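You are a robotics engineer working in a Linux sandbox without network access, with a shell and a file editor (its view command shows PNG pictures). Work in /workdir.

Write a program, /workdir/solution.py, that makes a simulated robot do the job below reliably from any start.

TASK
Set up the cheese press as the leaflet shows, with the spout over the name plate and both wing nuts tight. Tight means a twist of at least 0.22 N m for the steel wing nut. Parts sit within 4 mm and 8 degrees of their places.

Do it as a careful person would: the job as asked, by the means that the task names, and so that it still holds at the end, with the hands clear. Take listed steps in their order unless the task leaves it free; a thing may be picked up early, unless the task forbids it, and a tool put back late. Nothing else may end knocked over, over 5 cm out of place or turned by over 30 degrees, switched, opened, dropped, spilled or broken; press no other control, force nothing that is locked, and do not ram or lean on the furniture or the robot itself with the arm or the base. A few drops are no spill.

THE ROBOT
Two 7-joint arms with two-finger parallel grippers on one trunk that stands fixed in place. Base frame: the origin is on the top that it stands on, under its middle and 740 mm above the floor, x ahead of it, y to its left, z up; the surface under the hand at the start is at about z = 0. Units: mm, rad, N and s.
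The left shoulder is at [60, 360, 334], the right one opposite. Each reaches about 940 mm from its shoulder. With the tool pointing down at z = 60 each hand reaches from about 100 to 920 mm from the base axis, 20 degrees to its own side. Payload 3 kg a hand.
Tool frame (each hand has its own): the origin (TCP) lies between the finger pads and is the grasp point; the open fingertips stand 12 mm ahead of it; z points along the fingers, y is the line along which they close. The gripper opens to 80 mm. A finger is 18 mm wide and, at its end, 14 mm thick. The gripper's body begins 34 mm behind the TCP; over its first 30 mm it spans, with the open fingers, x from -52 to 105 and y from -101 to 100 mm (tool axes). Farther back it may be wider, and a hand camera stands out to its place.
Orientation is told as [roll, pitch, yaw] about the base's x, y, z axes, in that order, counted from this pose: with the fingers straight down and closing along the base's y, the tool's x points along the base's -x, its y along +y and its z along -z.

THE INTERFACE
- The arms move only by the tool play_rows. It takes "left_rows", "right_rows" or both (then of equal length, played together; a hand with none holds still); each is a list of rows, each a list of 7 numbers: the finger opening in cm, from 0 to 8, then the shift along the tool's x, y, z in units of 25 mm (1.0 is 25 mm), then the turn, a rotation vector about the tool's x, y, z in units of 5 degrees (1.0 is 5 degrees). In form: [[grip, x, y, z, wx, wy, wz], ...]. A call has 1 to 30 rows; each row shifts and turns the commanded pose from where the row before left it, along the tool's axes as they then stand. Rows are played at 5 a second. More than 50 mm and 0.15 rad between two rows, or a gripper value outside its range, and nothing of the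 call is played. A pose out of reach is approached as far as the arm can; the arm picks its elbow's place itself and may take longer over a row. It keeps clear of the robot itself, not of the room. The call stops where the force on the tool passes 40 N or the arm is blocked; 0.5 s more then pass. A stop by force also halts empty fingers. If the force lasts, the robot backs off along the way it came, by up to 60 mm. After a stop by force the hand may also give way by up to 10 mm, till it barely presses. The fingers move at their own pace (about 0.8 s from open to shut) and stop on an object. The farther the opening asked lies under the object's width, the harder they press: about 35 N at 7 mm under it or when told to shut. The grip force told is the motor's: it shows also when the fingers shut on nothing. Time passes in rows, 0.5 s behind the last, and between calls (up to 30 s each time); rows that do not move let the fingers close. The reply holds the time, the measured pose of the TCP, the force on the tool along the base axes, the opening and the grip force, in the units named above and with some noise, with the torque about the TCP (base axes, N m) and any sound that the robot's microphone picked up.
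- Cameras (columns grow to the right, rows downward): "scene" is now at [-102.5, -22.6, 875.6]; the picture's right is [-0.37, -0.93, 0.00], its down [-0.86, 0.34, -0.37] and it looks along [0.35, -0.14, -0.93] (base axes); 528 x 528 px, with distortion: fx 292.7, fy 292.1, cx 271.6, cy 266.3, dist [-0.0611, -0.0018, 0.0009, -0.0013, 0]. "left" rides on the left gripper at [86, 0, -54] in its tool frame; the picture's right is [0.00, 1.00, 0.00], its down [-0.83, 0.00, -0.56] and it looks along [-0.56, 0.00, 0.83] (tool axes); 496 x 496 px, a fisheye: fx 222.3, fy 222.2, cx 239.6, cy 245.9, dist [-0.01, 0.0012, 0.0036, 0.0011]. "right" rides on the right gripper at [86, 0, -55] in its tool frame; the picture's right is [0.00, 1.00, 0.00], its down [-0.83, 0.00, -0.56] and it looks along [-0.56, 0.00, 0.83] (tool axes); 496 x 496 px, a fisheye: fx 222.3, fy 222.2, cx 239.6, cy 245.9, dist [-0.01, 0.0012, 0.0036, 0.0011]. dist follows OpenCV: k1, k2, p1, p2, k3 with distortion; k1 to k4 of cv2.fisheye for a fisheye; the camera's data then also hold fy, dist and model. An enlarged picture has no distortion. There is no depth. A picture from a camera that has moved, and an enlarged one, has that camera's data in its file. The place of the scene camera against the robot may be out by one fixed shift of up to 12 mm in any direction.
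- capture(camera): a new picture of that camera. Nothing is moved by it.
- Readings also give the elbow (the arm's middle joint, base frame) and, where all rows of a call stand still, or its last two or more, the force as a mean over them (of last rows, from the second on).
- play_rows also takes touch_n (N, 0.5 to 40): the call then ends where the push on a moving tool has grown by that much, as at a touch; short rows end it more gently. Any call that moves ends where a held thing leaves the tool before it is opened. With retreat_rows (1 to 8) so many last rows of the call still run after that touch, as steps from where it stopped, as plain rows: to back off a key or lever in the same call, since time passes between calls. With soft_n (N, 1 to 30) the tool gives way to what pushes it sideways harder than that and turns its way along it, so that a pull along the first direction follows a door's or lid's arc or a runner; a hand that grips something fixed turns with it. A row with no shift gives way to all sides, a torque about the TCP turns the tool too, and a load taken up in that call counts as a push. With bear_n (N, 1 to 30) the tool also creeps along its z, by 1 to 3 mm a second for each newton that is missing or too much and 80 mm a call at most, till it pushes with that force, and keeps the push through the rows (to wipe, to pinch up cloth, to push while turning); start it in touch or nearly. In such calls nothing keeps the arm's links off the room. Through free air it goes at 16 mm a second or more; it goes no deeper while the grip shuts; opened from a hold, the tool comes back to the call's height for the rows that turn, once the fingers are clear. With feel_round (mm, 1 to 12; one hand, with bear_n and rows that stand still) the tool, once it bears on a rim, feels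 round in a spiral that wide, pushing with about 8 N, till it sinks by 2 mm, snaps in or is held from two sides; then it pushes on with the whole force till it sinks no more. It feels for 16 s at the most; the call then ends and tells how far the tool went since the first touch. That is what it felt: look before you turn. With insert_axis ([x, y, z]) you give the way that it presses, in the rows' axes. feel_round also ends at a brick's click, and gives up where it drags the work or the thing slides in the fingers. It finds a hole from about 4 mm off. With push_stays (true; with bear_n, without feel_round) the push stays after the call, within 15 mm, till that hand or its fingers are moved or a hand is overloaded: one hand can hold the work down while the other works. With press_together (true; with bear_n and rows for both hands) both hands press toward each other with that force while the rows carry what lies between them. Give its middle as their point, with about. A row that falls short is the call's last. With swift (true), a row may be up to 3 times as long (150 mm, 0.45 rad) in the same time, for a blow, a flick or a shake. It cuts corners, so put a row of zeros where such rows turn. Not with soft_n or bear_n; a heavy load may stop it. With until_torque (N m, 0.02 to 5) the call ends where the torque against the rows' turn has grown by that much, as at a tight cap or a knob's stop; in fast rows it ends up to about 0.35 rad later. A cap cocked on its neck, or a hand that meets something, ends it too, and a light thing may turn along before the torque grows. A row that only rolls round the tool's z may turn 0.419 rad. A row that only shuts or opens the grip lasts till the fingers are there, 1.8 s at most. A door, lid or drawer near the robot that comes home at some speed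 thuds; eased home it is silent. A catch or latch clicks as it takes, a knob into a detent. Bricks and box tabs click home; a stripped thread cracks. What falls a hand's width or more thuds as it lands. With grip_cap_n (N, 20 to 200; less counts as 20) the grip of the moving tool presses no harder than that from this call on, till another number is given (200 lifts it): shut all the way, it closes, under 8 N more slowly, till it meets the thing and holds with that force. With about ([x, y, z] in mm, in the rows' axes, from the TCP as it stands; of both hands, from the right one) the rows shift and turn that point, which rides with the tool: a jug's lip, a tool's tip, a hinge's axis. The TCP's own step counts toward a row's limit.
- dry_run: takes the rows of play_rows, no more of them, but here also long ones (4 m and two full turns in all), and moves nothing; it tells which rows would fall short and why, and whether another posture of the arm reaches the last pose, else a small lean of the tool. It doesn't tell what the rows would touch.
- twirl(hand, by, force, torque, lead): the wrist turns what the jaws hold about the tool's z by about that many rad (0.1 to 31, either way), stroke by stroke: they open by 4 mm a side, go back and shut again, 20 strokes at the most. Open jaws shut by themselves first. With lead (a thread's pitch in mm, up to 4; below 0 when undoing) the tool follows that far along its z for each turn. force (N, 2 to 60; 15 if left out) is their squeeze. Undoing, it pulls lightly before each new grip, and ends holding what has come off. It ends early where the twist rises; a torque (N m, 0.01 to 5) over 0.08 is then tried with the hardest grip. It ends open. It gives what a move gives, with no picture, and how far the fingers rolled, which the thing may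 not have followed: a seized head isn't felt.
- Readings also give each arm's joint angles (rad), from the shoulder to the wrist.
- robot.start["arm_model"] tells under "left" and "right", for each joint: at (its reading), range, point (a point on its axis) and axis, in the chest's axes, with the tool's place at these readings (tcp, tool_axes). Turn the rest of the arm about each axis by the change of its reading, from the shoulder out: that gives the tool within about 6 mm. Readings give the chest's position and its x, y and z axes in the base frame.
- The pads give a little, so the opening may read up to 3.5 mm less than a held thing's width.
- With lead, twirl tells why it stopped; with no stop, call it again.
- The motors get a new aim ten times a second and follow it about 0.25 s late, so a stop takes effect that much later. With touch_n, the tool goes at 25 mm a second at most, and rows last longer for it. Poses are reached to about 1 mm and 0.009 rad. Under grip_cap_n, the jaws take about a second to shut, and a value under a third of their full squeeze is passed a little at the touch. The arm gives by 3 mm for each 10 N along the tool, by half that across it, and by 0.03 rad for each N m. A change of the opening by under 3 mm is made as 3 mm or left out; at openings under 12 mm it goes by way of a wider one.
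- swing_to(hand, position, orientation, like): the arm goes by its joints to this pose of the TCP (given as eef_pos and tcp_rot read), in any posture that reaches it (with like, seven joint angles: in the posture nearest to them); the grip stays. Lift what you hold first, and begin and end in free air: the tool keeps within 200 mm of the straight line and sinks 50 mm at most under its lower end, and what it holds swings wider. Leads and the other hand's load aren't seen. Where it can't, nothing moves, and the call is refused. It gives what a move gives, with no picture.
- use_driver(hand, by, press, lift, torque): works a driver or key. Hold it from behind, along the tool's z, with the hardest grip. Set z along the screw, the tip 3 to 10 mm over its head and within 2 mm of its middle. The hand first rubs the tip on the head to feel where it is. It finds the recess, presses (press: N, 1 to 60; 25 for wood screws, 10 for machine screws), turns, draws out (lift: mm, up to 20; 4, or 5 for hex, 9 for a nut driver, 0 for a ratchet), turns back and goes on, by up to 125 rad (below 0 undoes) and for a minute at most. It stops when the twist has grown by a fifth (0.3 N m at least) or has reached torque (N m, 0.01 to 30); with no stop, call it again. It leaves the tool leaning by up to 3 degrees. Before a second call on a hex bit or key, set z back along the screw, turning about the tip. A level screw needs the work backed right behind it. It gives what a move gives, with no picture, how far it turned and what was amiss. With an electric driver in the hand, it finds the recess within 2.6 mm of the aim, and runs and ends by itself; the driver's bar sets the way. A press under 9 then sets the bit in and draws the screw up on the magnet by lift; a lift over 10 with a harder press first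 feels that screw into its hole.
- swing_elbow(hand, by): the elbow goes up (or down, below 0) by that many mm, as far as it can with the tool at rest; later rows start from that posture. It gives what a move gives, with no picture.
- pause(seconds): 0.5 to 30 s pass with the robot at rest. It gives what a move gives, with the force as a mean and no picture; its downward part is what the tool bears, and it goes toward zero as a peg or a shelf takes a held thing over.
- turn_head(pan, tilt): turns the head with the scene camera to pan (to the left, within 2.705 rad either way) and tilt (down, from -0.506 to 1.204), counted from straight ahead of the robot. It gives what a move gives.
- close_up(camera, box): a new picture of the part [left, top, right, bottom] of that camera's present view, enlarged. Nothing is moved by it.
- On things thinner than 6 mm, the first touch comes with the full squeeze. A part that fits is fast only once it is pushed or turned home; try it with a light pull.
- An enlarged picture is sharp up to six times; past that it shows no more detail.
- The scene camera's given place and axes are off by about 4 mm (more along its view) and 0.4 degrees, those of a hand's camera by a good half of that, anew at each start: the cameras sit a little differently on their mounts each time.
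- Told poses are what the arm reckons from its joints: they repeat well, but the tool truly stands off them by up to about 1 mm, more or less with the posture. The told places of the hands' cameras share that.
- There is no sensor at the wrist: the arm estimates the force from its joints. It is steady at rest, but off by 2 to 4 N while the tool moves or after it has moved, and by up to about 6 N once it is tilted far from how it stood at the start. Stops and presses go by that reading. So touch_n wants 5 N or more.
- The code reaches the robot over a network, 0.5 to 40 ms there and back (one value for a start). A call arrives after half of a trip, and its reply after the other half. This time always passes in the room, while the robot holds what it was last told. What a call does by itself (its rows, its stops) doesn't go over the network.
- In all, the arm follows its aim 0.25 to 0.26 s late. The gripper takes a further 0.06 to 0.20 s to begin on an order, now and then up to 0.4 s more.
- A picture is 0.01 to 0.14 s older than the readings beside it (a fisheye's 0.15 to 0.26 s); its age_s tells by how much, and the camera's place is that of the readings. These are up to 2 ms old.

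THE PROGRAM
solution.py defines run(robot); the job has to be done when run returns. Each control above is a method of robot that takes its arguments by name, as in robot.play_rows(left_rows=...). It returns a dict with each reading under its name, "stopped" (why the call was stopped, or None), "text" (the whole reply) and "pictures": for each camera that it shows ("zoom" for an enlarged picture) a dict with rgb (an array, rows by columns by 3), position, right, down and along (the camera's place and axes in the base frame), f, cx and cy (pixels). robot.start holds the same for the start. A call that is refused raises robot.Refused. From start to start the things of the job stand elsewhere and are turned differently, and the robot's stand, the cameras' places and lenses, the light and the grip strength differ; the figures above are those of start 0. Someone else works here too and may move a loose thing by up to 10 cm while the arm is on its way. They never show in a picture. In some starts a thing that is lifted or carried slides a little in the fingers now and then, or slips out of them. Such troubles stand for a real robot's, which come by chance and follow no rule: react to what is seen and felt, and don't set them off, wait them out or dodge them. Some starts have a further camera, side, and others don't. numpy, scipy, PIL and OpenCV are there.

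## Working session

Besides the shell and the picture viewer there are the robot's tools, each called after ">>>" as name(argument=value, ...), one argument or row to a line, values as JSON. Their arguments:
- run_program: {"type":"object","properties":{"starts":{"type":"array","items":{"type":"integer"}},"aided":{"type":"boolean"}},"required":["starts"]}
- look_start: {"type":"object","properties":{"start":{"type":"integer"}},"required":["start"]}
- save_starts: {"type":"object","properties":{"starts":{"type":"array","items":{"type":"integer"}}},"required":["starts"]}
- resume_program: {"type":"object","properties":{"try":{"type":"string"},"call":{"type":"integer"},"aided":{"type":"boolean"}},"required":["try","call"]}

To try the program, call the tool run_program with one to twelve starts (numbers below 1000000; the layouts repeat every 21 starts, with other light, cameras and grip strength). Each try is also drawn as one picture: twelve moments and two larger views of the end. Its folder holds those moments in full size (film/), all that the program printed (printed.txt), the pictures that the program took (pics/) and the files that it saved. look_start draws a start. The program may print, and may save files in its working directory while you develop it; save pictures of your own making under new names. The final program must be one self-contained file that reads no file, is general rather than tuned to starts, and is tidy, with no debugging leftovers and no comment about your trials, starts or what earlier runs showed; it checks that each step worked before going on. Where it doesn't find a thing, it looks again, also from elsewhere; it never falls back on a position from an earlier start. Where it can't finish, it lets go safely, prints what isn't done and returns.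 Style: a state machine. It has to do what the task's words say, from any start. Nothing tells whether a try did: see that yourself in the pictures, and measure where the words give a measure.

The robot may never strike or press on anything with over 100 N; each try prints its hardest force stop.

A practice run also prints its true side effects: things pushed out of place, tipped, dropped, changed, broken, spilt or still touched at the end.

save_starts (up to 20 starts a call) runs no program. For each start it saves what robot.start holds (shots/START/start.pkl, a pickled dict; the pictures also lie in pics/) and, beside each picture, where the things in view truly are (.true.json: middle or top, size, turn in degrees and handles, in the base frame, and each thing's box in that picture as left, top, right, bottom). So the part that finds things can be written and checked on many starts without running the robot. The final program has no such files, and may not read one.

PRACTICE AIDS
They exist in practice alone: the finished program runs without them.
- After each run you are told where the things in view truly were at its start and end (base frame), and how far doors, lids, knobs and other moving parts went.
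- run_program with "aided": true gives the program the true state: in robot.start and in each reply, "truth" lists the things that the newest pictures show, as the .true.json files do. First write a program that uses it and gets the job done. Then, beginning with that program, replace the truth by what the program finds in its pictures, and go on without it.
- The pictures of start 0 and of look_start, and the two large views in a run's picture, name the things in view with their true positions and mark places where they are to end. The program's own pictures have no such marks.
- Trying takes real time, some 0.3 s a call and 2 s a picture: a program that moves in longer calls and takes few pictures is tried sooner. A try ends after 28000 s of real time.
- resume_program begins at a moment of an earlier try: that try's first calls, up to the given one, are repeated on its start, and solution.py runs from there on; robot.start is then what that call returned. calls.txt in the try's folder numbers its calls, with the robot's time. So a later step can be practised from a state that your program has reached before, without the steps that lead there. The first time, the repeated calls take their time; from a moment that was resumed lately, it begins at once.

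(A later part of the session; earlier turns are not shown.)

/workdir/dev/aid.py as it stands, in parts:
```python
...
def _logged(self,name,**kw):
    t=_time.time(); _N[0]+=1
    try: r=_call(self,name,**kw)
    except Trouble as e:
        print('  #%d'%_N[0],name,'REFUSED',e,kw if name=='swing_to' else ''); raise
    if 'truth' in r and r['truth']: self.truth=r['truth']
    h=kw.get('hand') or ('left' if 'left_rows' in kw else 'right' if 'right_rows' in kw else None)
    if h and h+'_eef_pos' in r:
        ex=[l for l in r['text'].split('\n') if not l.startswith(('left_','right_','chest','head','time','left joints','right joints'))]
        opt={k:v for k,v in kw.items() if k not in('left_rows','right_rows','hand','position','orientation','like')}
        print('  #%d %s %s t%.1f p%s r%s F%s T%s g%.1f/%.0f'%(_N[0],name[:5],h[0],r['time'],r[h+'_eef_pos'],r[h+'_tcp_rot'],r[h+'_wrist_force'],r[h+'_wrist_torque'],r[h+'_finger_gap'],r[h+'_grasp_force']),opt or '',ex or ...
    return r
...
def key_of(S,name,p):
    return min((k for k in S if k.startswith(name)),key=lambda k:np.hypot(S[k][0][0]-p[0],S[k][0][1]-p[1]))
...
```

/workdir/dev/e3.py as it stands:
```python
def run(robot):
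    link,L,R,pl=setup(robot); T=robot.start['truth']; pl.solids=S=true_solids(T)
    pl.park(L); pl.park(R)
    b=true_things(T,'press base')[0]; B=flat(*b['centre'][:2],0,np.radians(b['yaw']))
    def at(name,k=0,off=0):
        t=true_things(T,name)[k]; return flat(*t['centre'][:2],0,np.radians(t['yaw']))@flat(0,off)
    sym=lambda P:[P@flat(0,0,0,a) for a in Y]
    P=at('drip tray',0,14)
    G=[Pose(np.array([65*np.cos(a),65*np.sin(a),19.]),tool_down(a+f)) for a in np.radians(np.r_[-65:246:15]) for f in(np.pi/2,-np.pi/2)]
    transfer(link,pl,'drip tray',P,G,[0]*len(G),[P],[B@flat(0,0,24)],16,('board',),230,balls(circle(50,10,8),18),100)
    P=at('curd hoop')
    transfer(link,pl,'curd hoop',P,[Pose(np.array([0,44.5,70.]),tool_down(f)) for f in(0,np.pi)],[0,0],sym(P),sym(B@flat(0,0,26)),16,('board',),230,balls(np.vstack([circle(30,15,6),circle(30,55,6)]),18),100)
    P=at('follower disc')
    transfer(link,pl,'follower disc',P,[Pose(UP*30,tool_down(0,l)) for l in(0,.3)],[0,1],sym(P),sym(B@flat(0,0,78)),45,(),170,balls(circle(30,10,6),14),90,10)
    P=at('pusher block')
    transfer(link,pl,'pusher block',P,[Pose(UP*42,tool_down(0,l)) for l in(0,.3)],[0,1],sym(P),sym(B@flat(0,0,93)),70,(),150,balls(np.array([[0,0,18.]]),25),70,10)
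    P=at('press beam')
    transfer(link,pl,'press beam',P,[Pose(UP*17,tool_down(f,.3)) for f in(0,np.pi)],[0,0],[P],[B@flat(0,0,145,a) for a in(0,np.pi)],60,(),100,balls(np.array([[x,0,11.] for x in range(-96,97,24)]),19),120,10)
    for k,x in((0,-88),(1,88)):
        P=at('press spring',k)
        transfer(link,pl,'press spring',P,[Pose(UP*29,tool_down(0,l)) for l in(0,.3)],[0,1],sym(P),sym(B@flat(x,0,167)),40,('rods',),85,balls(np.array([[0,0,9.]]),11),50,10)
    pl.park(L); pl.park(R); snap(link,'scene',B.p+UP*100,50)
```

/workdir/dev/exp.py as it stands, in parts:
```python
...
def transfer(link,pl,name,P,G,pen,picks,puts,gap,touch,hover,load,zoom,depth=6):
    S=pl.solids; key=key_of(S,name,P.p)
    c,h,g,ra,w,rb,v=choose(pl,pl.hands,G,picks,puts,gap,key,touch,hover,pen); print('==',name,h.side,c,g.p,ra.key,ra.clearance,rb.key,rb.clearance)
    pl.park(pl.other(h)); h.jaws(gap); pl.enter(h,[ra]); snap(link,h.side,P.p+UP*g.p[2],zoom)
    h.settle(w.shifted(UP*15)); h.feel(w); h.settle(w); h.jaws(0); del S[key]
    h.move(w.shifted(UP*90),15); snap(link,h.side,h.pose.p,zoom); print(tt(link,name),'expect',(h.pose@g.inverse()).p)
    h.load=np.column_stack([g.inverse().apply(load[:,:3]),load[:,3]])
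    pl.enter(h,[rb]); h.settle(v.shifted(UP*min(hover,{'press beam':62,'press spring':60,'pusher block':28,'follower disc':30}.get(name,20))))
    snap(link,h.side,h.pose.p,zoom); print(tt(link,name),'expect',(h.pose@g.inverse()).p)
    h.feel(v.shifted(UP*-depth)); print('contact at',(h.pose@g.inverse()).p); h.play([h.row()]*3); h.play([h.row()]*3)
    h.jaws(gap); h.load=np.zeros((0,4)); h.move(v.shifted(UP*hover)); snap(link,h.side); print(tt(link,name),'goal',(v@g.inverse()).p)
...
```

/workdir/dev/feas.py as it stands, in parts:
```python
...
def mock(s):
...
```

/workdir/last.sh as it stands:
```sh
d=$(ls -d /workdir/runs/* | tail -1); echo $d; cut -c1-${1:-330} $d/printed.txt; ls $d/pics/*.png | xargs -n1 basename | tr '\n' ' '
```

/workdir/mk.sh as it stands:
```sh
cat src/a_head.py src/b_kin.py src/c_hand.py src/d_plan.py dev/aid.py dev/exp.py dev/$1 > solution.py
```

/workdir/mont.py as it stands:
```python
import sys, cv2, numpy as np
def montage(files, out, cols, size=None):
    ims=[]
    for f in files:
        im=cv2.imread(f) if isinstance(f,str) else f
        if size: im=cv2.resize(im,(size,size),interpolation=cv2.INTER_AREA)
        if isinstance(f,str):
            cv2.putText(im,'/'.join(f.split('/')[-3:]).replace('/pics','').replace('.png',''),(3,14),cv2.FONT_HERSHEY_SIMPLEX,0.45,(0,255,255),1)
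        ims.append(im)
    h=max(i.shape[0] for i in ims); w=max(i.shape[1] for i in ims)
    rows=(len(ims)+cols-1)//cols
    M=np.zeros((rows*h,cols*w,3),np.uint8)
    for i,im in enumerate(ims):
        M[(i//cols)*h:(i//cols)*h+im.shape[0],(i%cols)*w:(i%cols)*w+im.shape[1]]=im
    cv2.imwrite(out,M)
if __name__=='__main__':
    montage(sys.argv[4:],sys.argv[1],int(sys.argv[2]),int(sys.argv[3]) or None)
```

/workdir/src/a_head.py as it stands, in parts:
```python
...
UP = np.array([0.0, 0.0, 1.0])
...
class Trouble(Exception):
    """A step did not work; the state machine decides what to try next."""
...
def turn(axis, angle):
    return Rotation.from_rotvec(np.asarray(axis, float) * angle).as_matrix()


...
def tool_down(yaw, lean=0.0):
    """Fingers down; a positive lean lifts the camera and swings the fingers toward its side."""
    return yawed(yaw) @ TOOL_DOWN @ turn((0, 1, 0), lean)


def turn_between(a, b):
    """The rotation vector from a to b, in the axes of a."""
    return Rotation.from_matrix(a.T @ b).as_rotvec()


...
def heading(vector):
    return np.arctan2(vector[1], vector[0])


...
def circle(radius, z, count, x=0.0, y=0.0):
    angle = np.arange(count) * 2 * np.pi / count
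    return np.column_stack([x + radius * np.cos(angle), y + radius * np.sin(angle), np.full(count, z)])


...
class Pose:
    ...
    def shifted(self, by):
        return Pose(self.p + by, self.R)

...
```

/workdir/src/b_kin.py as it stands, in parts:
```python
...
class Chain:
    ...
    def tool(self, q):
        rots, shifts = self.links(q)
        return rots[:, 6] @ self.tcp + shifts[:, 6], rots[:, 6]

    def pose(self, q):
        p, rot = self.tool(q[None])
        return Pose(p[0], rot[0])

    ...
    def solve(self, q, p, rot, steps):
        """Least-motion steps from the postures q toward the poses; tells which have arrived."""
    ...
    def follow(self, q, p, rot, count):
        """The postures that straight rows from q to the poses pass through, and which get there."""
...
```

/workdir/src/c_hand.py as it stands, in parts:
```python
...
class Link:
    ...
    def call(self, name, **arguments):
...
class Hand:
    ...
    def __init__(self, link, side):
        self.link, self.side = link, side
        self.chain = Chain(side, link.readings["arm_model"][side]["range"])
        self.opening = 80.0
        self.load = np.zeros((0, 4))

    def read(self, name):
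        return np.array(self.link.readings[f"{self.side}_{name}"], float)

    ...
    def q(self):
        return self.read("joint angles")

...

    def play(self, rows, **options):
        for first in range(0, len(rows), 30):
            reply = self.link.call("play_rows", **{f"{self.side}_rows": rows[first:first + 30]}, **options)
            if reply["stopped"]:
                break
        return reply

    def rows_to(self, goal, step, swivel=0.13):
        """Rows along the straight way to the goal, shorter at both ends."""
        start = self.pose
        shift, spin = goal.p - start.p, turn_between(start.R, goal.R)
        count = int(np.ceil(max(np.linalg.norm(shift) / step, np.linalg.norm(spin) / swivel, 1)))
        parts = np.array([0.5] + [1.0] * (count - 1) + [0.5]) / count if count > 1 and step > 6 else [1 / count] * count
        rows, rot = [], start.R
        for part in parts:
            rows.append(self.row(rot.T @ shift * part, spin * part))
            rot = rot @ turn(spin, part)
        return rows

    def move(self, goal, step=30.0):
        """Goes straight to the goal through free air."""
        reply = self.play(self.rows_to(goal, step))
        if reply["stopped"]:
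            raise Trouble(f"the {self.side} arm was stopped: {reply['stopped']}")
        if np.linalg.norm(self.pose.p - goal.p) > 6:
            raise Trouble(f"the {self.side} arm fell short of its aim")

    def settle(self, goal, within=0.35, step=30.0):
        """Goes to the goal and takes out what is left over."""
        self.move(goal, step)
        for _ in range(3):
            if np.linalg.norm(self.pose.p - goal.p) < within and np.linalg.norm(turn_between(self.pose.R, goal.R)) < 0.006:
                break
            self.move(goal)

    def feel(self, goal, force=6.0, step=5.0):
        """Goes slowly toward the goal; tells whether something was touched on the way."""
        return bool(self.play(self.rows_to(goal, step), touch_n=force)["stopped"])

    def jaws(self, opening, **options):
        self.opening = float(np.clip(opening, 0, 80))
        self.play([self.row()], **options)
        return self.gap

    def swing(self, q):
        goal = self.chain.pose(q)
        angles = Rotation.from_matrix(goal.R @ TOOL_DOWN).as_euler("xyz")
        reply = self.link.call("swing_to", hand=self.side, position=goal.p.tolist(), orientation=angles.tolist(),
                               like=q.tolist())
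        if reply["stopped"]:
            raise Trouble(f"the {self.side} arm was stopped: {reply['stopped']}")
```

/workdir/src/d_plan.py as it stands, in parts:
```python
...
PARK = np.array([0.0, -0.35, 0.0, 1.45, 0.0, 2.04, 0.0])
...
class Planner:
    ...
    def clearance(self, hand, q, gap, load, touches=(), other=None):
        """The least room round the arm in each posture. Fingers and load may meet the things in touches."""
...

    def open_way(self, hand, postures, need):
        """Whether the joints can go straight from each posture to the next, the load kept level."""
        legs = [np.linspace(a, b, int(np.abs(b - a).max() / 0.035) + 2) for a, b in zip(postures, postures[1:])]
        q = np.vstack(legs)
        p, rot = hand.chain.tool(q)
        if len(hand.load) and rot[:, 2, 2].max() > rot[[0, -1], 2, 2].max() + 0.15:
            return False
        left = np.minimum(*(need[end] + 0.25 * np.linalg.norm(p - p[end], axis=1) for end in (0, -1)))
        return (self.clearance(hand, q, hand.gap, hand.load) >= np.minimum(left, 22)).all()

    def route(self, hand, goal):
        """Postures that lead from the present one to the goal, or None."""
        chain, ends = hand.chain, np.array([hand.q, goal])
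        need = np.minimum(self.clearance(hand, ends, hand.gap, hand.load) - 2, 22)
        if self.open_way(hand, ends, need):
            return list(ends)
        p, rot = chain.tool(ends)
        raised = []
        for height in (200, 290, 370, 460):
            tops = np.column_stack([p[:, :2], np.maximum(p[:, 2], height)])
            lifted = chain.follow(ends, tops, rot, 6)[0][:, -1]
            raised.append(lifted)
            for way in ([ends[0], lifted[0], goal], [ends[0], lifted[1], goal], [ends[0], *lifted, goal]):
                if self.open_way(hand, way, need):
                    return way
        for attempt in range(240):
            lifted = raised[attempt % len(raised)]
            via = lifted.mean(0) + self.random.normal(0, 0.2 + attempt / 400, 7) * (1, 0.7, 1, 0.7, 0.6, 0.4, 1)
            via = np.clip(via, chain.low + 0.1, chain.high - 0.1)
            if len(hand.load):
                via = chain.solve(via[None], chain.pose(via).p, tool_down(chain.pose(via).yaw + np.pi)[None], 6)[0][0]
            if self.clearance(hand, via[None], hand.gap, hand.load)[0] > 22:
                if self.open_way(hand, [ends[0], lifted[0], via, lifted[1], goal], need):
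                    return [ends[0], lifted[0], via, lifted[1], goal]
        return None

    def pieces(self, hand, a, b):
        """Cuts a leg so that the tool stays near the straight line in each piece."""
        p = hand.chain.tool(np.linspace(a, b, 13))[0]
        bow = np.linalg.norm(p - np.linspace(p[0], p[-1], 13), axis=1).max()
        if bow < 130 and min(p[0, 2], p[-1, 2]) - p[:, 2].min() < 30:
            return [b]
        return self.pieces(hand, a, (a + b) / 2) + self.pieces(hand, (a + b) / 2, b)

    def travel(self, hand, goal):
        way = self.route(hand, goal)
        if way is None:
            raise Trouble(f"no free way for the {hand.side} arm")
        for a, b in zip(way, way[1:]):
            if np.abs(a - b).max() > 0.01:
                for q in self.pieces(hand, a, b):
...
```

>>> run_program(
  starts=[0],
  aided=true,
)

```text
start 0: the program crashed; ended at 6 s after 3 calls; force stops 0; side effects: none; picture: runs/007_start0/film.png
truly, at the start (base frame, mm): press base middle [311.0, -94.0, 110.0], turned -93.0 degrees; drip tray middle [141.0, 159.0, 10.0], turned -54.0 degrees; curd hoop middle [522.0, -27.0, 38.0], turned 119.0 degrees; follower disc middle [173.0, -608.0, 18.0], turned -178.0 degrees; pusher block middle [327.0, 158.0, 26.0], turned -165.0 degrees; press beam middle [407.0, -448.0, 11.0], turned 57.0 degrees; press spring middle [288.0, -387.0, 16.0], turned 48.0 degrees; press spring middle [215.0, -255.0, 16.0], turned 158.0 degrees; steel wing nut middle [142.0, -194.0, 9.0], turned -22.0 degrees; steel wing nut middle [261.0, -504.0, 9.0], turned 119.0 degrees; cheese press leaflet middle [653.0, -365.0, 133.0], turned -91.0 degrees; canning jar middle [690.0, 280.0, 84.0], turned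 -76.0 degrees; canning jar middle [620.0, -730.0, 63.0], turned -104.0 degrees; canning jar middle [680.0, 400.0, 63.0], turned -90.0 degrees
truly, at the end (base frame, mm): press base middle [311.0, -94.0, 110.0], turned -93.0 degrees; drip tray middle [141.0, 159.0, 10.0], turned -54.0 degrees; curd hoop middle [522.0, -27.0, 38.0], turned 119.0 degrees; follower disc middle [173.0, -608.0, 18.0], turned -178.0 degrees; pusher block middle [327.0, 158.0, 26.0], turned -165.0 degrees; press beam middle [407.0, -448.0, 11.0], turned 57.0 degrees; press spring middle [288.0, -387.0, 16.0], turned 48.0 degrees; press spring middle [215.0, -255.0, 16.0], turned 158.0 degrees; steel wing nut middle [142.0, -194.0, 9.0], turned -22.0 degrees; steel wing nut middle [261.0, -504.0, 9.0], turned 119.0 degrees
  #1 swing l t2.0 p[422.6, 360.0, 700.1] r[-0.002, -0.002, -0.001] F[0.8, 0.3, -0.2] T[0.04, 0.2, -0.11] g80.0/0   qerr 0.02
  #2 swing r t4.5 p[422.8, -360.1, 699.8] r[-0.002, -0.002, 0.0] F[-1.8, 2.0, 2.2] T[-0.19, -0.25, -0.02] g80.0/0   qerr 0.02
== drip tray right 6.171827150467395 [-27.47  58.91  19.  ] [ 1.08  0.7   0.27  1.99 -0.36  0.5  -1.03] 11.879318237304688 [ 1.06  0.33 -0.24  2.6   0.35  0.23 -1.46] 8.858299255371094
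  #3 play_ r t6.2 p[422.5, -360.2, 699.6] r[-0.002, 0.0, 0.0] F[-1.5, 1.3, 2.7] T[-0.14, -0.2, -0.11] g15.6/0   
Traceback (most recent call last):
  File "solution.py", line 608, in run
    transfer(link,pl,'drip tray',P,G,[0]*len(G),[P],[B@flat(0,0,24)],16,('board',),230,balls(circle(50,10,8),18),100)
    ~~~~~~~~^^^^^^^^^^^^^^^^^^^^^^^^^^^^^^^^^^^^^^^^^^^^^^^^^^^^^^^^^^^^^^^^^^^^^^^^^^^^^^^^^^^^^^^^^^^^^^^^^^^^^^^^^
  File "solution.py", line 590, in transfer
    pl.park(pl.other(h)); h.jaws(gap); pl.enter(h,[ra]); snap(link,h.side,P.p+UP*g.p[2],zoom)
                                       ~~~~~~~~^^^^^^^^
  File "solution.py", line 515, in enter
    raise Trouble(f"the {hand.side} arm cannot get there")
<run_path>.Trouble: the right arm cannot get there
```

```bash
cd /workdir; sh last.sh 230 | grep -v "play_ .*/[0-9]*   $" 
```

```text
/workdir/runs/007_start0
  #1 swing l t2.0 p[422.6, 360.0, 700.1] r[-0.002, -0.002, -0.001] F[0.8, 0.3, -0.2] T[0.04, 0.2, -0.11] g80.0/0   qerr 0.02
  #2 swing r t4.5 p[422.8, -360.1, 699.8] r[-0.002, -0.002, 0.0] F[-1.8, 2.0, 2.2] T[-0.19, -0.25, -0.02] g80.0/0   qerr 0.02
== drip tray right 6.171827150467395 [-27.47  58.91  19.  ] [ 1.08  0.7   0.27  1.99 -0.36  0.5  -1.03] 11.879318237304688 [ 1.06  0.33 -0.24  2.6   0.35  0.23 -1.46] 8.858299255371094
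Traceback (most recent call last):
  File "solution.py", line 608, in run
    transfer(link,pl,'drip tray',P,G,[0]*len(G),[P],[B@flat(0,0,24)],16,('board',),230,balls(circle(50,10,8),18),100)
    ~~~~~~~~^^^^^^^^^^^^^^^^^^^^^^^^^^^^^^^^^^^^^^^^^^^^^^^^^^^^^^^^^^^^^^^^^^^^^^^^^^^^^^^^^^^^^^^^^^^^^^^^^^^^^^^^^
  File "solution.py", line 590, in transfer
    pl.park(pl.other(h)); h.jaws(gap); pl.enter(h,[ra]); snap(link,h.side,P.p+UP*g.p[2],zoom)
                                       ~~~~~~~~^^^^^^^^
  File "solution.py", line 515, in enter
    raise Trouble(f"the {hand.side} arm cannot get there")
<run_path>.Trouble: the right arm cannot get there
000_left.png 000_right.png 000_scene.png 
```

```bash
cd /workdir; python3 - <<'EOF'
s=open('src/d_plan.py').read()
a=s.index("    def open_way("); b=s.index("    def pieces(")
s=s[:a]+'''    def route(self, hand, goal):
        """Postures that lead from the present one to the goal by straight moves of the joints, or None."""
        chain, ends = hand.chain, np.array([hand.q, goal])
        end_p, end_rot = chain.tool(ends)
        end_room = self.clearance(hand, ends, hand.gap, hand.load) - 2
        steepest = np.cos(np.arccos(-end_rot[:, 2, 2].max()) + 0.3) if len(hand.load) else -1.0

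        def free(q, room):
            p, rot = chain.tool(q)
            need = (end_room + 0.15 * np.linalg.norm(p[:, None] - end_p, axis=2)).min(1)
            clear = self.clearance(hand, q, hand.gap, hand.load) >= np.minimum(need, room)
            return clear & (-rot[:, 2, 2] >= steepest)

        def free_legs(starts, stops, room):
            starts, stops = np.broadcast_arrays(np.atleast_2d(starts), np.atleast_2d(stops))
            good = np.ones(len(starts), bool)
            for step in (0.3, 0.03):
                legs = [np.linspace(a, b, int(np.abs(b - a).max() / step) + 2) for a, b in zip(starts[good], stops[good])]
                if legs:
                    firsts = np.cumsum([0] + [len(leg) for leg in legs[:-1]])
                    good[good] = np.logical_and.reduceat(free(np.vstack(legs), room), firsts)
            return good

        def length(a, b):
            return np.linalg.norm((a - b) * (1, 1, 1, 1, 0.5, 0.5, 0.2), axis=-1)

        if free_legs(*ends, 20)[0]:
            return list(ends)
        rises = np.tile([60.0, 140, 220, 300, 380], 2)[:, None] * UP
        lifted = chain.follow(ends.repeat(5, 0), end_p.repeat(5, 0) + rises, end_rot.repeat(5, 0), 6)[0][:, -1]
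        for room, count, spread in ((20, 12, 0.15), (18, 70, 0.3), (10, 140, 0.5), (5, 240, 0.7)):
            first, last = lifted[self.random.integers(0, 5, count)], lifted[self.random.integers(5, 10, count)]
            vias = first + (last - first) * self.random.random((count, 1)) + self.random.normal(0, spread, (count, 7))
            if len(hand.load):
                p, rot = chain.tool(vias)
                vias = chain.solve(vias, p, np.array([tool_down(heading(-r[:, 0])) for r in rot]), 3)[0]
            vias = np.vstack([lifted, np.clip(vias, chain.low + 0.1, chain.high - 0.1)])
            vias = vias[free(vias, room)]
            if not len(vias):
                continue
            near, far = free_legs(ends[0], vias, room), free_legs(vias, goal, room)
            pairs = np.array([(a, b) for a in np.flatnonzero(near) for b in np.flatnonzero(far)], int).reshape(-1, 2)
            a, b = vias[pairs[:, 0]], vias[pairs[:, 1]]
            order = np.argsort(length(ends[0], a) + length(a, b) + length(b, goal) + 0.5 * (pairs[:, 0] != pairs[:, 1]))
            for batch in np.array_split(order[:160], 8):
                for k in batch[free_legs(a[batch], b[batch], room)]:
                    return [ends[0], a[k], b[k], goal]
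        return None

'''+s[b:]
open('src/d_plan.py','w').write(s)
EOF
cat > /tmp/t.py <<'EOF'
exec(open('/workdir/dev/feas.py').read().split("if __name__")[0])
L,R,pl,T,B=mock(0)
k=np.array([ 1.08,0.7,0.27,1.99,-0.36,0.5,-1.03]); P=R.chain.pose(k); e=R.chain.follow(k[None],P.p[None]+UP*90,P.R[None],4)[0][0,-1]
print(pl.clearance(R,np.linspace(PARK,e,15),16,R.load))
t=_time.time(); print(np.array(pl.route(R,e)),_time.time()-t)
EOF
python3 /tmp/t.py; sh mk.sh e3.py
```

```text
[51.34 47.64 44.14 40.87 37.88 35.2  32.89 30.02 27.14 24.52 22.18 20.18 18.54 17.29  9.07]
[[ 0.   -0.35  0.    1.45  0.    2.04  0.  ]
 [ 0.13  0.2   0.63  1.43  0.08  1.91 -0.16]
 [ 0.13  0.2   0.63  1.43  0.08  1.91 -0.16]
 [ 1.02  0.5   0.35  2.04 -0.28  0.65 -1.09]] 0.23360300064086914
```

>>> run_program(
  starts=[0],
  aided=true,
)

```text
start 0: the program crashed; ended at 20 s after 16 calls; force stops 0; side effects: sk drip tray is still touched; picture: runs/008_start0/film.png
truly, at the start (base frame, mm): press base middle [311.0, -94.0, 110.0], turned -93.0 degrees; drip tray middle [141.0, 159.0, 10.0], turned -54.0 degrees; curd hoop middle [522.0, -27.0, 38.0], turned 119.0 degrees; follower disc middle [173.0, -608.0, 18.0], turned -178.0 degrees; pusher block middle [327.0, 158.0, 26.0], turned -165.0 degrees; press beam middle [407.0, -448.0, 11.0], turned 57.0 degrees; press spring middle [288.0, -387.0, 16.0], turned 48.0 degrees; press spring middle [215.0, -255.0, 16.0], turned 158.0 degrees; steel wing nut middle [142.0, -194.0, 9.0], turned -22.0 degrees; steel wing nut middle [261.0, -504.0, 9.0], turned 119.0 degrees; cheese press leaflet middle [653.0, -365.0, 133.0], turned -91.0 degrees; canning jar middle [690.0, 280.0, 84.0], turned -76.0 degrees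; canning jar middle [620.0, -730.0, 63.0], turned -104.0 degrees; canning jar middle [680.0, 400.0, 63.0], turned -90.0 degrees
truly, at the end (base frame, mm): press base middle [311.0, -94.0, 110.0], turned -93.0 degrees; drip tray middle [139.0, 161.0, 91.0], turned -57.0 degrees; curd hoop middle [522.0, -27.0, 38.0], turned 119.0 degrees; pusher block middle [327.0, 158.0, 26.0], turned -165.0 degrees; press beam middle [407.0, -448.0, 11.0], turned 57.0 degrees; press spring middle [288.0, -387.0, 16.0], turned 48.0 degrees; press spring middle [215.0, -255.0, 16.0], turned 158.0 degrees; steel wing nut middle [142.0, -194.0, 9.0], turned -22.0 degrees; canning jar middle [540.0, 480.0, 63.0], turned -104.0 degrees
.00
== drip tray right 6.170227150467395 [-27.47  58.91  19.  ] [ 1.08  0.7   0.27  1.99 -0.36  0.5  -1.03] 11.879318237304688 [ 1.06  0.33 -0.24  2.6   0.35  0.23 -1.46] 8.858299255371094
  #3 play_ r t6.4 p[422.4, -359.8, 700.1] r[-0.002, 0.0, 0.0] F[-1.7, 1.4, 2.8] T[-0.16, -0.28, -0.07] g15.6/0   
  #4 swing r t8.7 p[508.6, -16.9, 450.1] r[-0.071, 0.068, 1.271] F[-1.4, 0.1, 2.6] T[0.1, -0.11, 0.26] g15.6/0   qerr 0.15
  #5 swing r t10.4 p[183.3, 223.8, 169.0] r[0.0, 0.0, 2.636] F[-0.1, -1.0, 2.5] T[0.16, 0.14, 0.04] g15.6/0   qerr 0.00
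  #6 swing r t11.4 p[183.6, 224.5, 109.0] r[0.0, 0.002, 2.637] F[-0.3, -0.5, 4.4] T[-0.18, 0.17, 0.43] g15.6/0   qerr 0.01
  #9 play_ r t12.7 p[184.1, 223.9, 34.0] r[0.0, 0.002, 2.636] F[-2.0, 0.7, 3.2] T[-0.18, -0.21, -0.05] g15.6/0   
  #10 play_ r t14.0 p[183.4, 224.5, 20.4] r[0.0, 0.002, 2.637] F[-1.7, -1.1, 4.7] T[-0.09, -0.16, 0.15] g16.0/1 {'touch_n': 6.0}  
  #11 play_ r t14.8 p[184.1, 224.3, 20.3] r[0.003, -0.007, 2.63] F[-3.8, -1.9, 9.5] T[0.01, 0.03, 0.09] g16.0/1   
  #12 play_ r t15.5 p[183.8, 224.3, 20.4] r[-0.005, 0.0, 2.637] F[-1.8, -1.4, 13.0] T[-0.09, -0.17, 0.07] g15.8/1   
  #13 play_ r t16.2 p[183.9, 224.4, 20.2] r[0.005, 0.0, 2.639] F[-1.0, -0.4, 13.4] T[-0.19, 0.04, 0.25] g16.0/1   
  #14 play_ r t16.9 p[184.0, 224.4, 20.2] r[-0.002, -0.002, 2.632] F[-0.2, -1.8, 16.6] T[-0.29, 0.11, 0.24] g16.0/1   
  #15 play_ r t18.0 p[183.7, 224.1, 20.6] r[-0.003, -0.004, 2.637] F[-0.8, -0.7, 16.7] T[-0.11, 0.13, 0.36] g4.4/35   
  #16 play_ r t19.9 p[183.5, 222.9, 102.5] r[-0.003, 0.009, 2.632] F[-1.2, 1.0, -0.4] T[-0.02, 0.01, -0.11] g4.4/35   
Traceback (most recent call last):
  File "solution.py", line 621, in run
    transfer(link,pl,'drip tray',P,G,[0]*len(G),[P],[B@flat(0,0,24)],16,('board',),230,balls(circle(50,10,8),18),100)
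    ~~~~~~~~^^^^^^^^^^^^^^^^^^^^^^^^^^^^^^^^^^^^^^^^^^^^^^^^^^^^^^^^^^^^^^^^^^^^^^^^^^^^^^^^^^^^^^^^^^^^^^^^^^^^^^^^^
  File "solution.py", line 605, in transfer
    h.move(w.shifted(UP*90),15); snap(link,h.side,h.pose.p,zoom); print(tt(link,name),'expect',(h.pose@g.inverse()).p)
    ~~~~~~^^^^^^^^^^^^^^^^^^^^^
  File "solution.py", line 328, in move
    raise Trouble(f"the {self.side} arm fell short of its aim")
<run_path>.Trouble: the right arm fell short of its aim
```

```bash
cd /workdir; sh last.sh 230 | grep -v "play_ .*/[0-9]*   $" 
```

```text
/workdir/runs/008_start0
  #1 swing l t2.1 p[422.3, 360.1, 699.8] r[-0.002, 0.0, -0.001] F[0.6, -0.3, -0.4] T[0.07, 0.22, -0.13] g80.0/0   qerr 0.01
  #2 swing r t4.6 p[422.4, -359.8, 699.9] r[-0.002, -0.002, 0.0] F[-1.3, 1.4, 2.9] T[-0.13, -0.22, -0.08] g80.0/0   qerr 0.00
== drip tray right 6.170227150467395 [-27.47  58.91  19.  ] [ 1.08  0.7   0.27  1.99 -0.36  0.5  -1.03] 11.879318237304688 [ 1.06  0.33 -0.24  2.6   0.35  0.23 -1.46] 8.858299255371094
  #4 swing r t8.7 p[508.6, -16.9, 450.1] r[-0.071, 0.068, 1.271] F[-1.4, 0.1, 2.6] T[0.1, -0.11, 0.26] g15.6/0   qerr 0.15
  #5 swing r t10.4 p[183.3, 223.8, 169.0] r[0.0, 0.0, 2.636] F[-0.1, -1.0, 2.5] T[0.16, 0.14, 0.04] g15.6/0   qerr 0.00
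  #6 swing r t11.4 p[183.6, 224.5, 109.0] r[0.0, 0.002, 2.637] F[-0.3, -0.5, 4.4] T[-0.18, 0.17, 0.43] g15.6/0   qerr 0.01
  #10 play_ r t14.0 p[183.4, 224.5, 20.4] r[0.0, 0.002, 2.637] F[-1.7, -1.1, 4.7] T[-0.09, -0.16, 0.15] g16.0/1 {'touch_n': 6.0}  
Traceback (most recent call last):
  File "solution.py", line 621, in run
    transfer(link,pl,'drip tray',P,G,[0]*len(G),[P],[B@flat(0,0,24)],16,('board',),230,balls(circle(50,10,8),18),100)
    ~~~~~~~~^^^^^^^^^^^^^^^^^^^^^^^^^^^^^^^^^^^^^^^^^^^^^^^^^^^^^^^^^^^^^^^^^^^^^^^^^^^^^^^^^^^^^^^^^^^^^^^^^^^^^^^^^
  File "solution.py", line 605, in transfer
    h.move(w.shifted(UP*90),15); snap(link,h.side,h.pose.p,zoom); print(tt(link,name),'expect',(h.pose@g.inverse()).p)
    ~~~~~~^^^^^^^^^^^^^^^^^^^^^
  File "solution.py", line 328, in move
    raise Trouble(f"the {self.side} arm fell short of its aim")
<run_path>.Trouble: the right arm fell short of its aim
000_left.png 000_right.png 000_scene.png 008_right.png 009_zoom.png 
```

```bash
cd /workdir; python3 - <<'EOF'
s=open('src/c_hand.py').read()
s=s.replace('''        self.load = np.zeros((0, 4))

''','''        self.load = np.zeros((0, 4))
        self.aim = self.pose

''')
a=s.index("    def play(self"); b=s.index("    def jaws(")
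s=s[:a]+'''    def play(self, rows, **options):
        """Plays the rows, and keeps track of the commanded pose from which the next ones count."""
        for first in range(0, len(rows), 30):
            batch = rows[first:first + 30]
            reply = self.link.call("play_rows", **{f"{self.side}_rows": batch}, **options)
            if reply["stopped"] or "out of reach" in reply["text"] or "bear_n" in options:
                self.aim = self.pose
                break
            for row in batch:
                self.aim = self.aim @ Pose(np.array(row[1:4]) * 25, turn(row[4:], np.radians(5)))
        return reply

    def rows_to(self, goal, step, swivel=0.13):
        """Rows along the straight way to the goal; fast ones begin and end at half the pace."""
        shift, spin = goal.p - self.aim.p, turn_between(self.aim.R, goal.R)
        count = int(np.ceil(max(np.linalg.norm(shift) / step, np.linalg.norm(spin) / swivel, 1)))
        parts = np.array([0.5] + [1.0] * (count - 1) + [0.5] if count > 1 and step > 6 else [1.0] * count) / count
        rows, rot = [], self.aim.R
        for part in parts:
            rows.append(self.row(rot.T @ shift * part, spin * part))
            rot = rot @ turn(spin, part)
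        return rows

    def move(self, goal, step=30.0):
        """Goes straight to the goal through free air."""
        reply = self.play(self.rows_to(goal, step))
        if reply["stopped"]:
            raise Trouble(f"the {self.side} arm was stopped: {reply['stopped']}")
        if "out of reach" in reply["text"]:
            raise Trouble(f"the {self.side} arm fell short of its aim")

    def settle(self, goal, within=0.4, step=30.0):
        """Goes to the goal and takes out what is left over."""
        self.move(goal, step)
        for _ in range(2):
            off, twist = goal.p - self.pose.p, turn_between(self.pose.R, goal.R)
            if np.linalg.norm(off) < within and np.linalg.norm(twist) < 0.012:
                break
            self.move(self.aim @ Pose(self.aim.R.T @ off * 0.8, turn(twist, 0.6)))

    def feel(self, shift, force=6.0, step=5.0):
        """Shifts the tool slowly; tells whether something was touched on the way."""
        return bool(self.play(self.rows_to(self.aim.shifted(shift), step), touch_n=force)["stopped"])

'''+s[b:]
s=s.replace('''                               like=q.tolist())
''','''                               like=q.tolist())
        self.aim = self.pose if reply["stopped"] else goal
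''')
open('src/c_hand.py','w').write(s)
s=open('dev/exp.py').read()
s=s.replace("h.feel(w); h.settle(w); h.jaws(0)","h.feel(UP*-15); h.jaws(0)").replace("h.feel(v.shifted(UP*-depth))","h.feel(UP*(v.p[2]-depth-h.aim.p[2]))").replace("h.play([h.row()]*3); h.play([h.row()]*3)","h.play([h.row()]*3)")
open('dev/exp.py','w').write(s)
s=open('dev/e3.py').read()
s=s.replace("65*np.sin(a),19.","65*np.sin(a),22.")
open('dev/e3.py','w').write(s)
s=open('dev/aid.py').read()
s=s.replace("p%s r%s F%s T%s","p%s r%s F%s T%s").replace("opt or '',ex or ''","opt or '',ex or ''")
open('dev/aid.py','w').write(s)
EOF
sh mk.sh e3.py
```

```text
(no output)
```

>>> run_program(
  starts=[0],
  aided=true,
)

```text
start 0: the program crashed; ended at 78 s after 69 calls; force stops 0; side effects: sk follower is still touched; picture: runs/009_start0/film.png
truly, at the start (base frame, mm): press base middle [311.0, -94.0, 110.0], turned -93.0 degrees; drip tray middle [141.0, 159.0, 10.0], turned -54.0 degrees; curd hoop middle [522.0, -27.0, 38.0], turned 119.0 degrees; follower disc middle [173.0, -608.0, 18.0], turned -178.0 degrees; pusher block middle [327.0, 158.0, 26.0], turned -165.0 degrees; press beam middle [407.0, -448.0, 11.0], turned 57.0 degrees; press spring middle [288.0, -387.0, 16.0], turned 48.0 degrees; press spring middle [215.0, -255.0, 16.0], turned 158.0 degrees; steel wing nut middle [142.0, -194.0, 9.0], turned -22.0 degrees; steel wing nut middle [261.0, -504.0, 9.0], turned 119.0 degrees; cheese press leaflet middle [653.0, -365.0, 133.0], turned -91.0 degrees; canning jar middle [690.0, 280.0, 84.0], turned -76.0 degrees; canning jar middle [620.0, -730.0, 63.0], turned -104.0 degrees; canning jar middle [680.0, 400.0, 63.0], turned -90.0 degrees
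truly, at the end (base frame, mm): press base middle [311.0, -94.0, 110.0], turned -93.0 degrees; drip tray middle [297.0, -93.0, 42.0], turned -94.0 degrees; curd hoop middle [310.0, -94.0, 74.0], turned 86.0 degrees; follower disc middle [173.0, -608.0, 107.0], turned -178.0 degrees; pusher block middle [327.0, 158.0, 26.0], turned -165.0 degrees; press beam middle [407.0, -448.0, 11.0], turned 57.0 degrees; press spring middle [288.0, -387.0, 16.0], turned 48.0 degrees; press spring middle [215.0, -255.0, 16.0], turned 158.0 degrees; steel wing nut middle [142.0, -194.0, 9.0], turned -22.0 degrees
0.0, 0.002] F[-0.7, 0.1, 0.9] T[-0.17, -0.14, -0.02] g44.6/0   
  #57 swing r t67.9 p[518.3, -810.1, 466.2] r[-1.076, 0.077, 0.108] F[-1.6, 0.1, 2.7] T[-0.04, 0.03, 0.53] g44.6/0   qerr 0.13
  #58 swing r t70.5 p[172.6, -608.4, 119.7] r[-0.002, 0.003, 1.344] F[-1.3, 0.3, 1.2] T[0.43, -0.13, 0.02] g44.6/0   qerr 0.03
  #61 play_ r t71.8 p[172.5, -608.3, 44.9] r[0.0, 0.003, 1.344] F[-2.2, 0.9, 1.8] T[-0.03, -0.27, 0.1] g44.6/0   
  #62 play_ r t72.5 p[173.8, -607.5, 45.2] r[-0.004, 0.003, 1.344] F[-2.5, 0.5, 1.8] T[-0.04, -0.19, 0.14] g44.6/0   
  #63 play_ r t73.3 p[172.9, -608.2, 44.0] r[0.002, -0.003, 1.344] F[-2.4, 1.0, 0.0] T[-0.22, -0.28, 0.02] g44.6/0   
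  #64 play_ r t74.4 p[172.4, -608.1, 30.1] r[0.002, -0.003, 1.344] F[-1.3, 0.9, 0.8] T[-0.14, -0.08, 0.25] g44.6/0 {'touch_n': 6.0}  
  #65 play_ r t75.5 p[172.3, -608.1, 30.1] r[0.002, -0.003, 1.344] F[-1.8, 0.7, 1.5] T[-0.16, -0.12, 0.23] g22.8/35   
  #66 play_ r t77.6 p[173.0, -608.3, 120.1] r[0.002, -0.003, 1.344] F[-0.8, -0.2, 0.9] T[0.0, 0.14, 0.14] g22.8/36   
[([173.0, -608.0, 108.0], -178.0, 0, [90.0, 125.0])] expect [ 172.96 -608.2    90.1 ]
  #69 swing_to REFUSED swing_to was refused: it found no way there; nothing moved {'hand': 'right', 'position': [219.4449680354345, -583.2866120289619, 87.07324034204566], 'orientation': [-0.08174968087881573, 0.22702609093317272, 1.6986565195927374], 'like': [0.4362795987801464, -0.05139231494805202, -1.7121043221028858, 2.900909937870309, -2.092203818605032, 0.007141539151444554, -0.8985710994354588]}
Traceback (most recent call last):
  File "solution.py", line 632, in run
    transfer(link,pl,'follower disc',P,[Pose(UP*30,tool_down(0,l)) for l in(0,.3)],[0,1],sym(P),sym(B@flat(0,0,78)),45,(),170,balls(circle(30,10,6),14),90,10)
    ~~~~~~~~^^^^^^^^^^^^^^^^^^^^^^^^^^^^^^^^^^^^^^^^^^^^^^^^^^^^^^^^^^^^^^^^^^^^^^^^^^^^^^^^^^^^^^^^^^^^^^^^^^^^^^^^^^^^^^^^^^^^^^^^^^^^^^^^^^^^^^^^^^^^^^^^^^
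  File "solution.py", line 614, in transfer
    pl.enter(h,[rb]); h.settle(v.shifted(UP*min(hover,{'press beam':62,'press spring':60,'pusher block':28,'follower disc':30}.get(name,20))))
    ~~~~~~~~^^^^^^^^
  File "solution.py", line 535, in enter
    raise Trouble(f"the {hand.side} arm cannot get there")
<run_path>.Trouble: the right arm cannot get there
```

```bash
cd /workdir; sh last.sh 200 | grep -v "play_ .*/[0-9]*   $" | grep -v "swing.*qerr 0.0"
```

```text
/workdir/runs/009_start0
== drip tray right 5.559997434559581 [-27.47  58.91  22.  ] [ 1.08  0.69  0.27  1.99 -0.36  0.51 -1.03] 11.879318237304688 [ 1.06  0.32 -0.24  2.61  0.34  0.23 -1.45] 10.865768432617188
  #4 swing r t8.4 p[582.5, -126.3, 482.0] r[-0.071, 0.04, 0.956] F[-0.3, 0.3, 2.2] T[-0.13, 0.05, 0.17] g15.6/0   qerr 0.13
  #12 play_ r t15.2 p[184.4, 223.2, 22.6] r[0.002, 0.0, 2.637] F[-1.7, 0.2, 3.3] T[-0.04, -0.08, 0.21] g15.6/0 {'touch_n': 6.0}  
[([141.0, 161.0, 100.0], -55.0, 0, [89.0, 110.0])] expect [152.7  167.54  90.37]
[([298.0, -92.0, 52.0], -94.0, 1, [41.0, 64.0])] expect [311.   -94.16  43.6 ]
  #24 play_ r t27.2 p[370.8, -70.5, 54.4] r[0.005, -0.003, 1.956] F[-2.2, 0.2, 1.2] T[0.1, -0.15, 0.09] g4.6/35 {'touch_n': 6.0} ["stopped in row 5 (right hand): the force on the tool changed by as mu
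contact at [310.44 -94.9   32.73]
[([297.0, -92.0, 42.0], -94.0, 0, [32.0, 52.0])] goal [311. -94.  24.]
== curd hoop left 0.5544511274724886 [ 0.  44.5 70. ] [ 0.77  0.56 -0.    2.02  0.    0.56 -0.03] 26.874046325683594 [ 1.15  0.31 -0.    2.37  0.    0.46 -0.21] 29.452392578125
  #39 play_ l t47.0 p[490.7, -57.5, 69.7] r[-0.002, 0.002, -0.803] F[-0.5, -0.6, -0.4] T[0.02, 0.1, 0.06] g15.8/0 {'touch_n': 6.0}  
[([521.0, -28.0, 127.0], 118.0, 0, [90.0, 165.0])] expect [521.85 -26.73  89.81]
  #44 swing l t51.8 p[266.7, -103.3, 325.8] r[-0.004, 0.002, -1.361] F[1.0, 1.4, -4.2] T[-0.12, 0.23, -0.01] g4.0/35   qerr 0.12
[([311.0, -94.0, 84.0], 86.0, 0, [46.0, 122.0])] expect [311.55 -93.77  46.2 ]
  #50 play_ l t56.7 p[267.4, -103.0, 105.6] r[0.002, -0.002, -1.361] F[0.1, 0.1, -3.1] T[-0.03, 0.25, -0.04] g4.0/35 {'touch_n': 6.0} ["stopped in row 4 (left hand): the force on the tool changed by a
contact at [311.09 -93.84  35.69]
[([310.0, -94.0, 74.0], 86.0, 0, [36.0, 111.0])] goal [311. -94.  26.]
== follower disc right 4.263137482619848 [ 0.  0. 30.] [-0.83  0.39 -0.54  2.66 -2.18 -0.24 -0.49] 29.0 [ 0.81 -0.02 -0.    2.83  0.    0.33  0.08] 34.1278076171875
  #57 swing r t67.9 p[518.3, -810.1, 466.2] r[-1.076, 0.077, 0.108] F[-1.6, 0.1, 2.7] T[-0.04, 0.03, 0.53] g44.6/0   qerr 0.13
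  #64 play_ r t74.4 p[172.4, -608.1, 30.1] r[0.002, -0.003, 1.344] F[-1.3, 0.9, 0.8] T[-0.14, -0.08, 0.25] g44.6/0 {'touch_n': 6.0}  
[([173.0, -608.0, 108.0], -178.0, 0, [90.0, 125.0])] expect [ 172.96 -608.2    90.1 ]
  #69 swing_to REFUSED swing_to was refused: it found no way there; nothing moved {'hand': 'right', 'position': [219.4449680354345, -583.2866120289619, 87.07324034204566], 'orientation': [-0.081749680
Traceback (most recent call last):
  File "solution.py", line 632, in run
    transfer(link,pl,'follower disc',P,[Pose(UP*30,tool_down(0,l)) for l in(0,.3)],[0,1],sym(P),sym(B@flat(0,0,78)),45,(),170,balls(circle(30,10,6),14),90,10)
    ~~~~~~~~^^^^^^^^^^^^^^^^^^^^^^^^^^^^^^^^^^^^^^^^^^^^^^^^^^^^^^^^^^^^^^^^^^^^^^^^^^^^^^^^^^^^^^^^^^^^^^^^^^^^^^^^^^^^^^^^^^^^^^^^^^^^^^^^^^^^^^^^^^^^^^^^^^
  File "solution.py", line 614, in transfer
    pl.enter(h,[rb]); h.settle(v.shifted(UP*min(hover,{'press beam':62,'press spring':60,'pusher block':28,'follower disc':30}.get(name,20))))
    ~~~~~~~~^^^^^^^^
  File "solution.py", line 535, in enter
    raise Trouble(f"the {hand.side} arm cannot get there")
<run_path>.Trouble: the right arm cannot get there
000_left.png 000_right.png 000_scene.png 008_right.png 009_zoom.png 018_right.png 019_zoom.png 026_right.png 027_zoom.png 033_right.png 041_left.png 042_zoom.png 050_left.png 051_zoom.png 057_left.png 058_zoom.png 064_left.png 071_right.png 072_zoom.png 080_right.png 081_zoom.png 
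```

```bash
cd /workdir; d=runs/009_start0/pics; python3 mont.py pics/m1.png 4 400 $d/{009,027}_zoom.png $d/033_right.png $d/{042,058}_zoom.png $d/064_left.png $d/{072,081}_zoom.png; cat > /tmp/t.py <<'EOF'
exec(open('/workdir/dev/feas.py').read().split("if __name__")[0])
L,R,pl,T,B=mock(0)
k=np.array([-0.83,0.39,-0.54,2.66,-2.18,-0.24,-0.49]); P=R.chain.pose(k); e=R.chain.follow(k[None],P.p[None]+UP*90,P.R[None],4)[0][0,-1]
k=np.array([ 0.81,-0.02,-0.,2.83,0.,0.33,0.08]); P=R.chain.pose(k); g=R.chain.follow(k[None],P.p[None]+UP*170,P.R[None],6)[0][0,-1]
print(e,g)
del pl.solids[key_of(pl.solids,'follower',[173,-608])]
R.load=np.column_stack([circle(30,20,6),np.full(6,14)])
q=np.linspace(e,g,12); p,r=R.chain.tool(q)
print(np.column_stack([p,np.arccos(-r[:,2,2]),pl.clearance(R,q,22,R.load)]))
v=np.array([0.436,-0.051,-1.712,2.9009,-2.092,0.007,-0.8985])
q=np.linspace(e,v,8); p,r=R.chain.tool(q)
print(np.column_stack([p,np.arccos(-r[:,2,2]),pl.clearance(R,q,22,R.load)]))
EOF
python3 /tmp/t.py
```

```text
[-0.1   0.25 -1.19  2.61 -2.63 -0.49  0.06] [ 0.81 -0.49  0.    2.71  0.    0.92  0.08]
[[ 173.18 -608.96  120.89    0.     54.06]
 [ 267.33 -604.06  118.74    0.18   54.18]
 [ 352.08 -583.52  129.07    0.33   54.29]
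 [ 422.53 -549.3   147.75    0.44   54.4 ]
 [ 475.52 -503.92  170.61    0.51   40.4 ]
 [ 509.38 -450.    194.08    0.54   19.53]
 [ 523.52 -390.08  215.58    0.53   25.64]
 [ 518.   -326.59  233.73    0.48   36.19]
 [ 493.23 -262.1   248.23    0.39   54.96]
 [ 449.95 -199.51  259.71    0.28   55.08]
 [ 389.36 -142.19  269.34    0.15   52.87]
 [ 313.4   -93.82  278.5     0.     52.26]]
[[ 173.18 -608.96  120.89    0.     54.06]
 [ 185.75 -609.95  118.54    0.08   47.49]
 [ 196.71 -610.06  115.97    0.14   41.51]
 [ 205.77 -608.93  112.77    0.19   36.35]
 [ 212.69 -606.12  108.56    0.23   32.13]
 [ 217.33 -601.22  102.98    0.25   26.95]
 [ 219.57 -593.78   95.83    0.25   22.57]
 [ 219.35 -583.35   87.07    0.24   15.87]]
```

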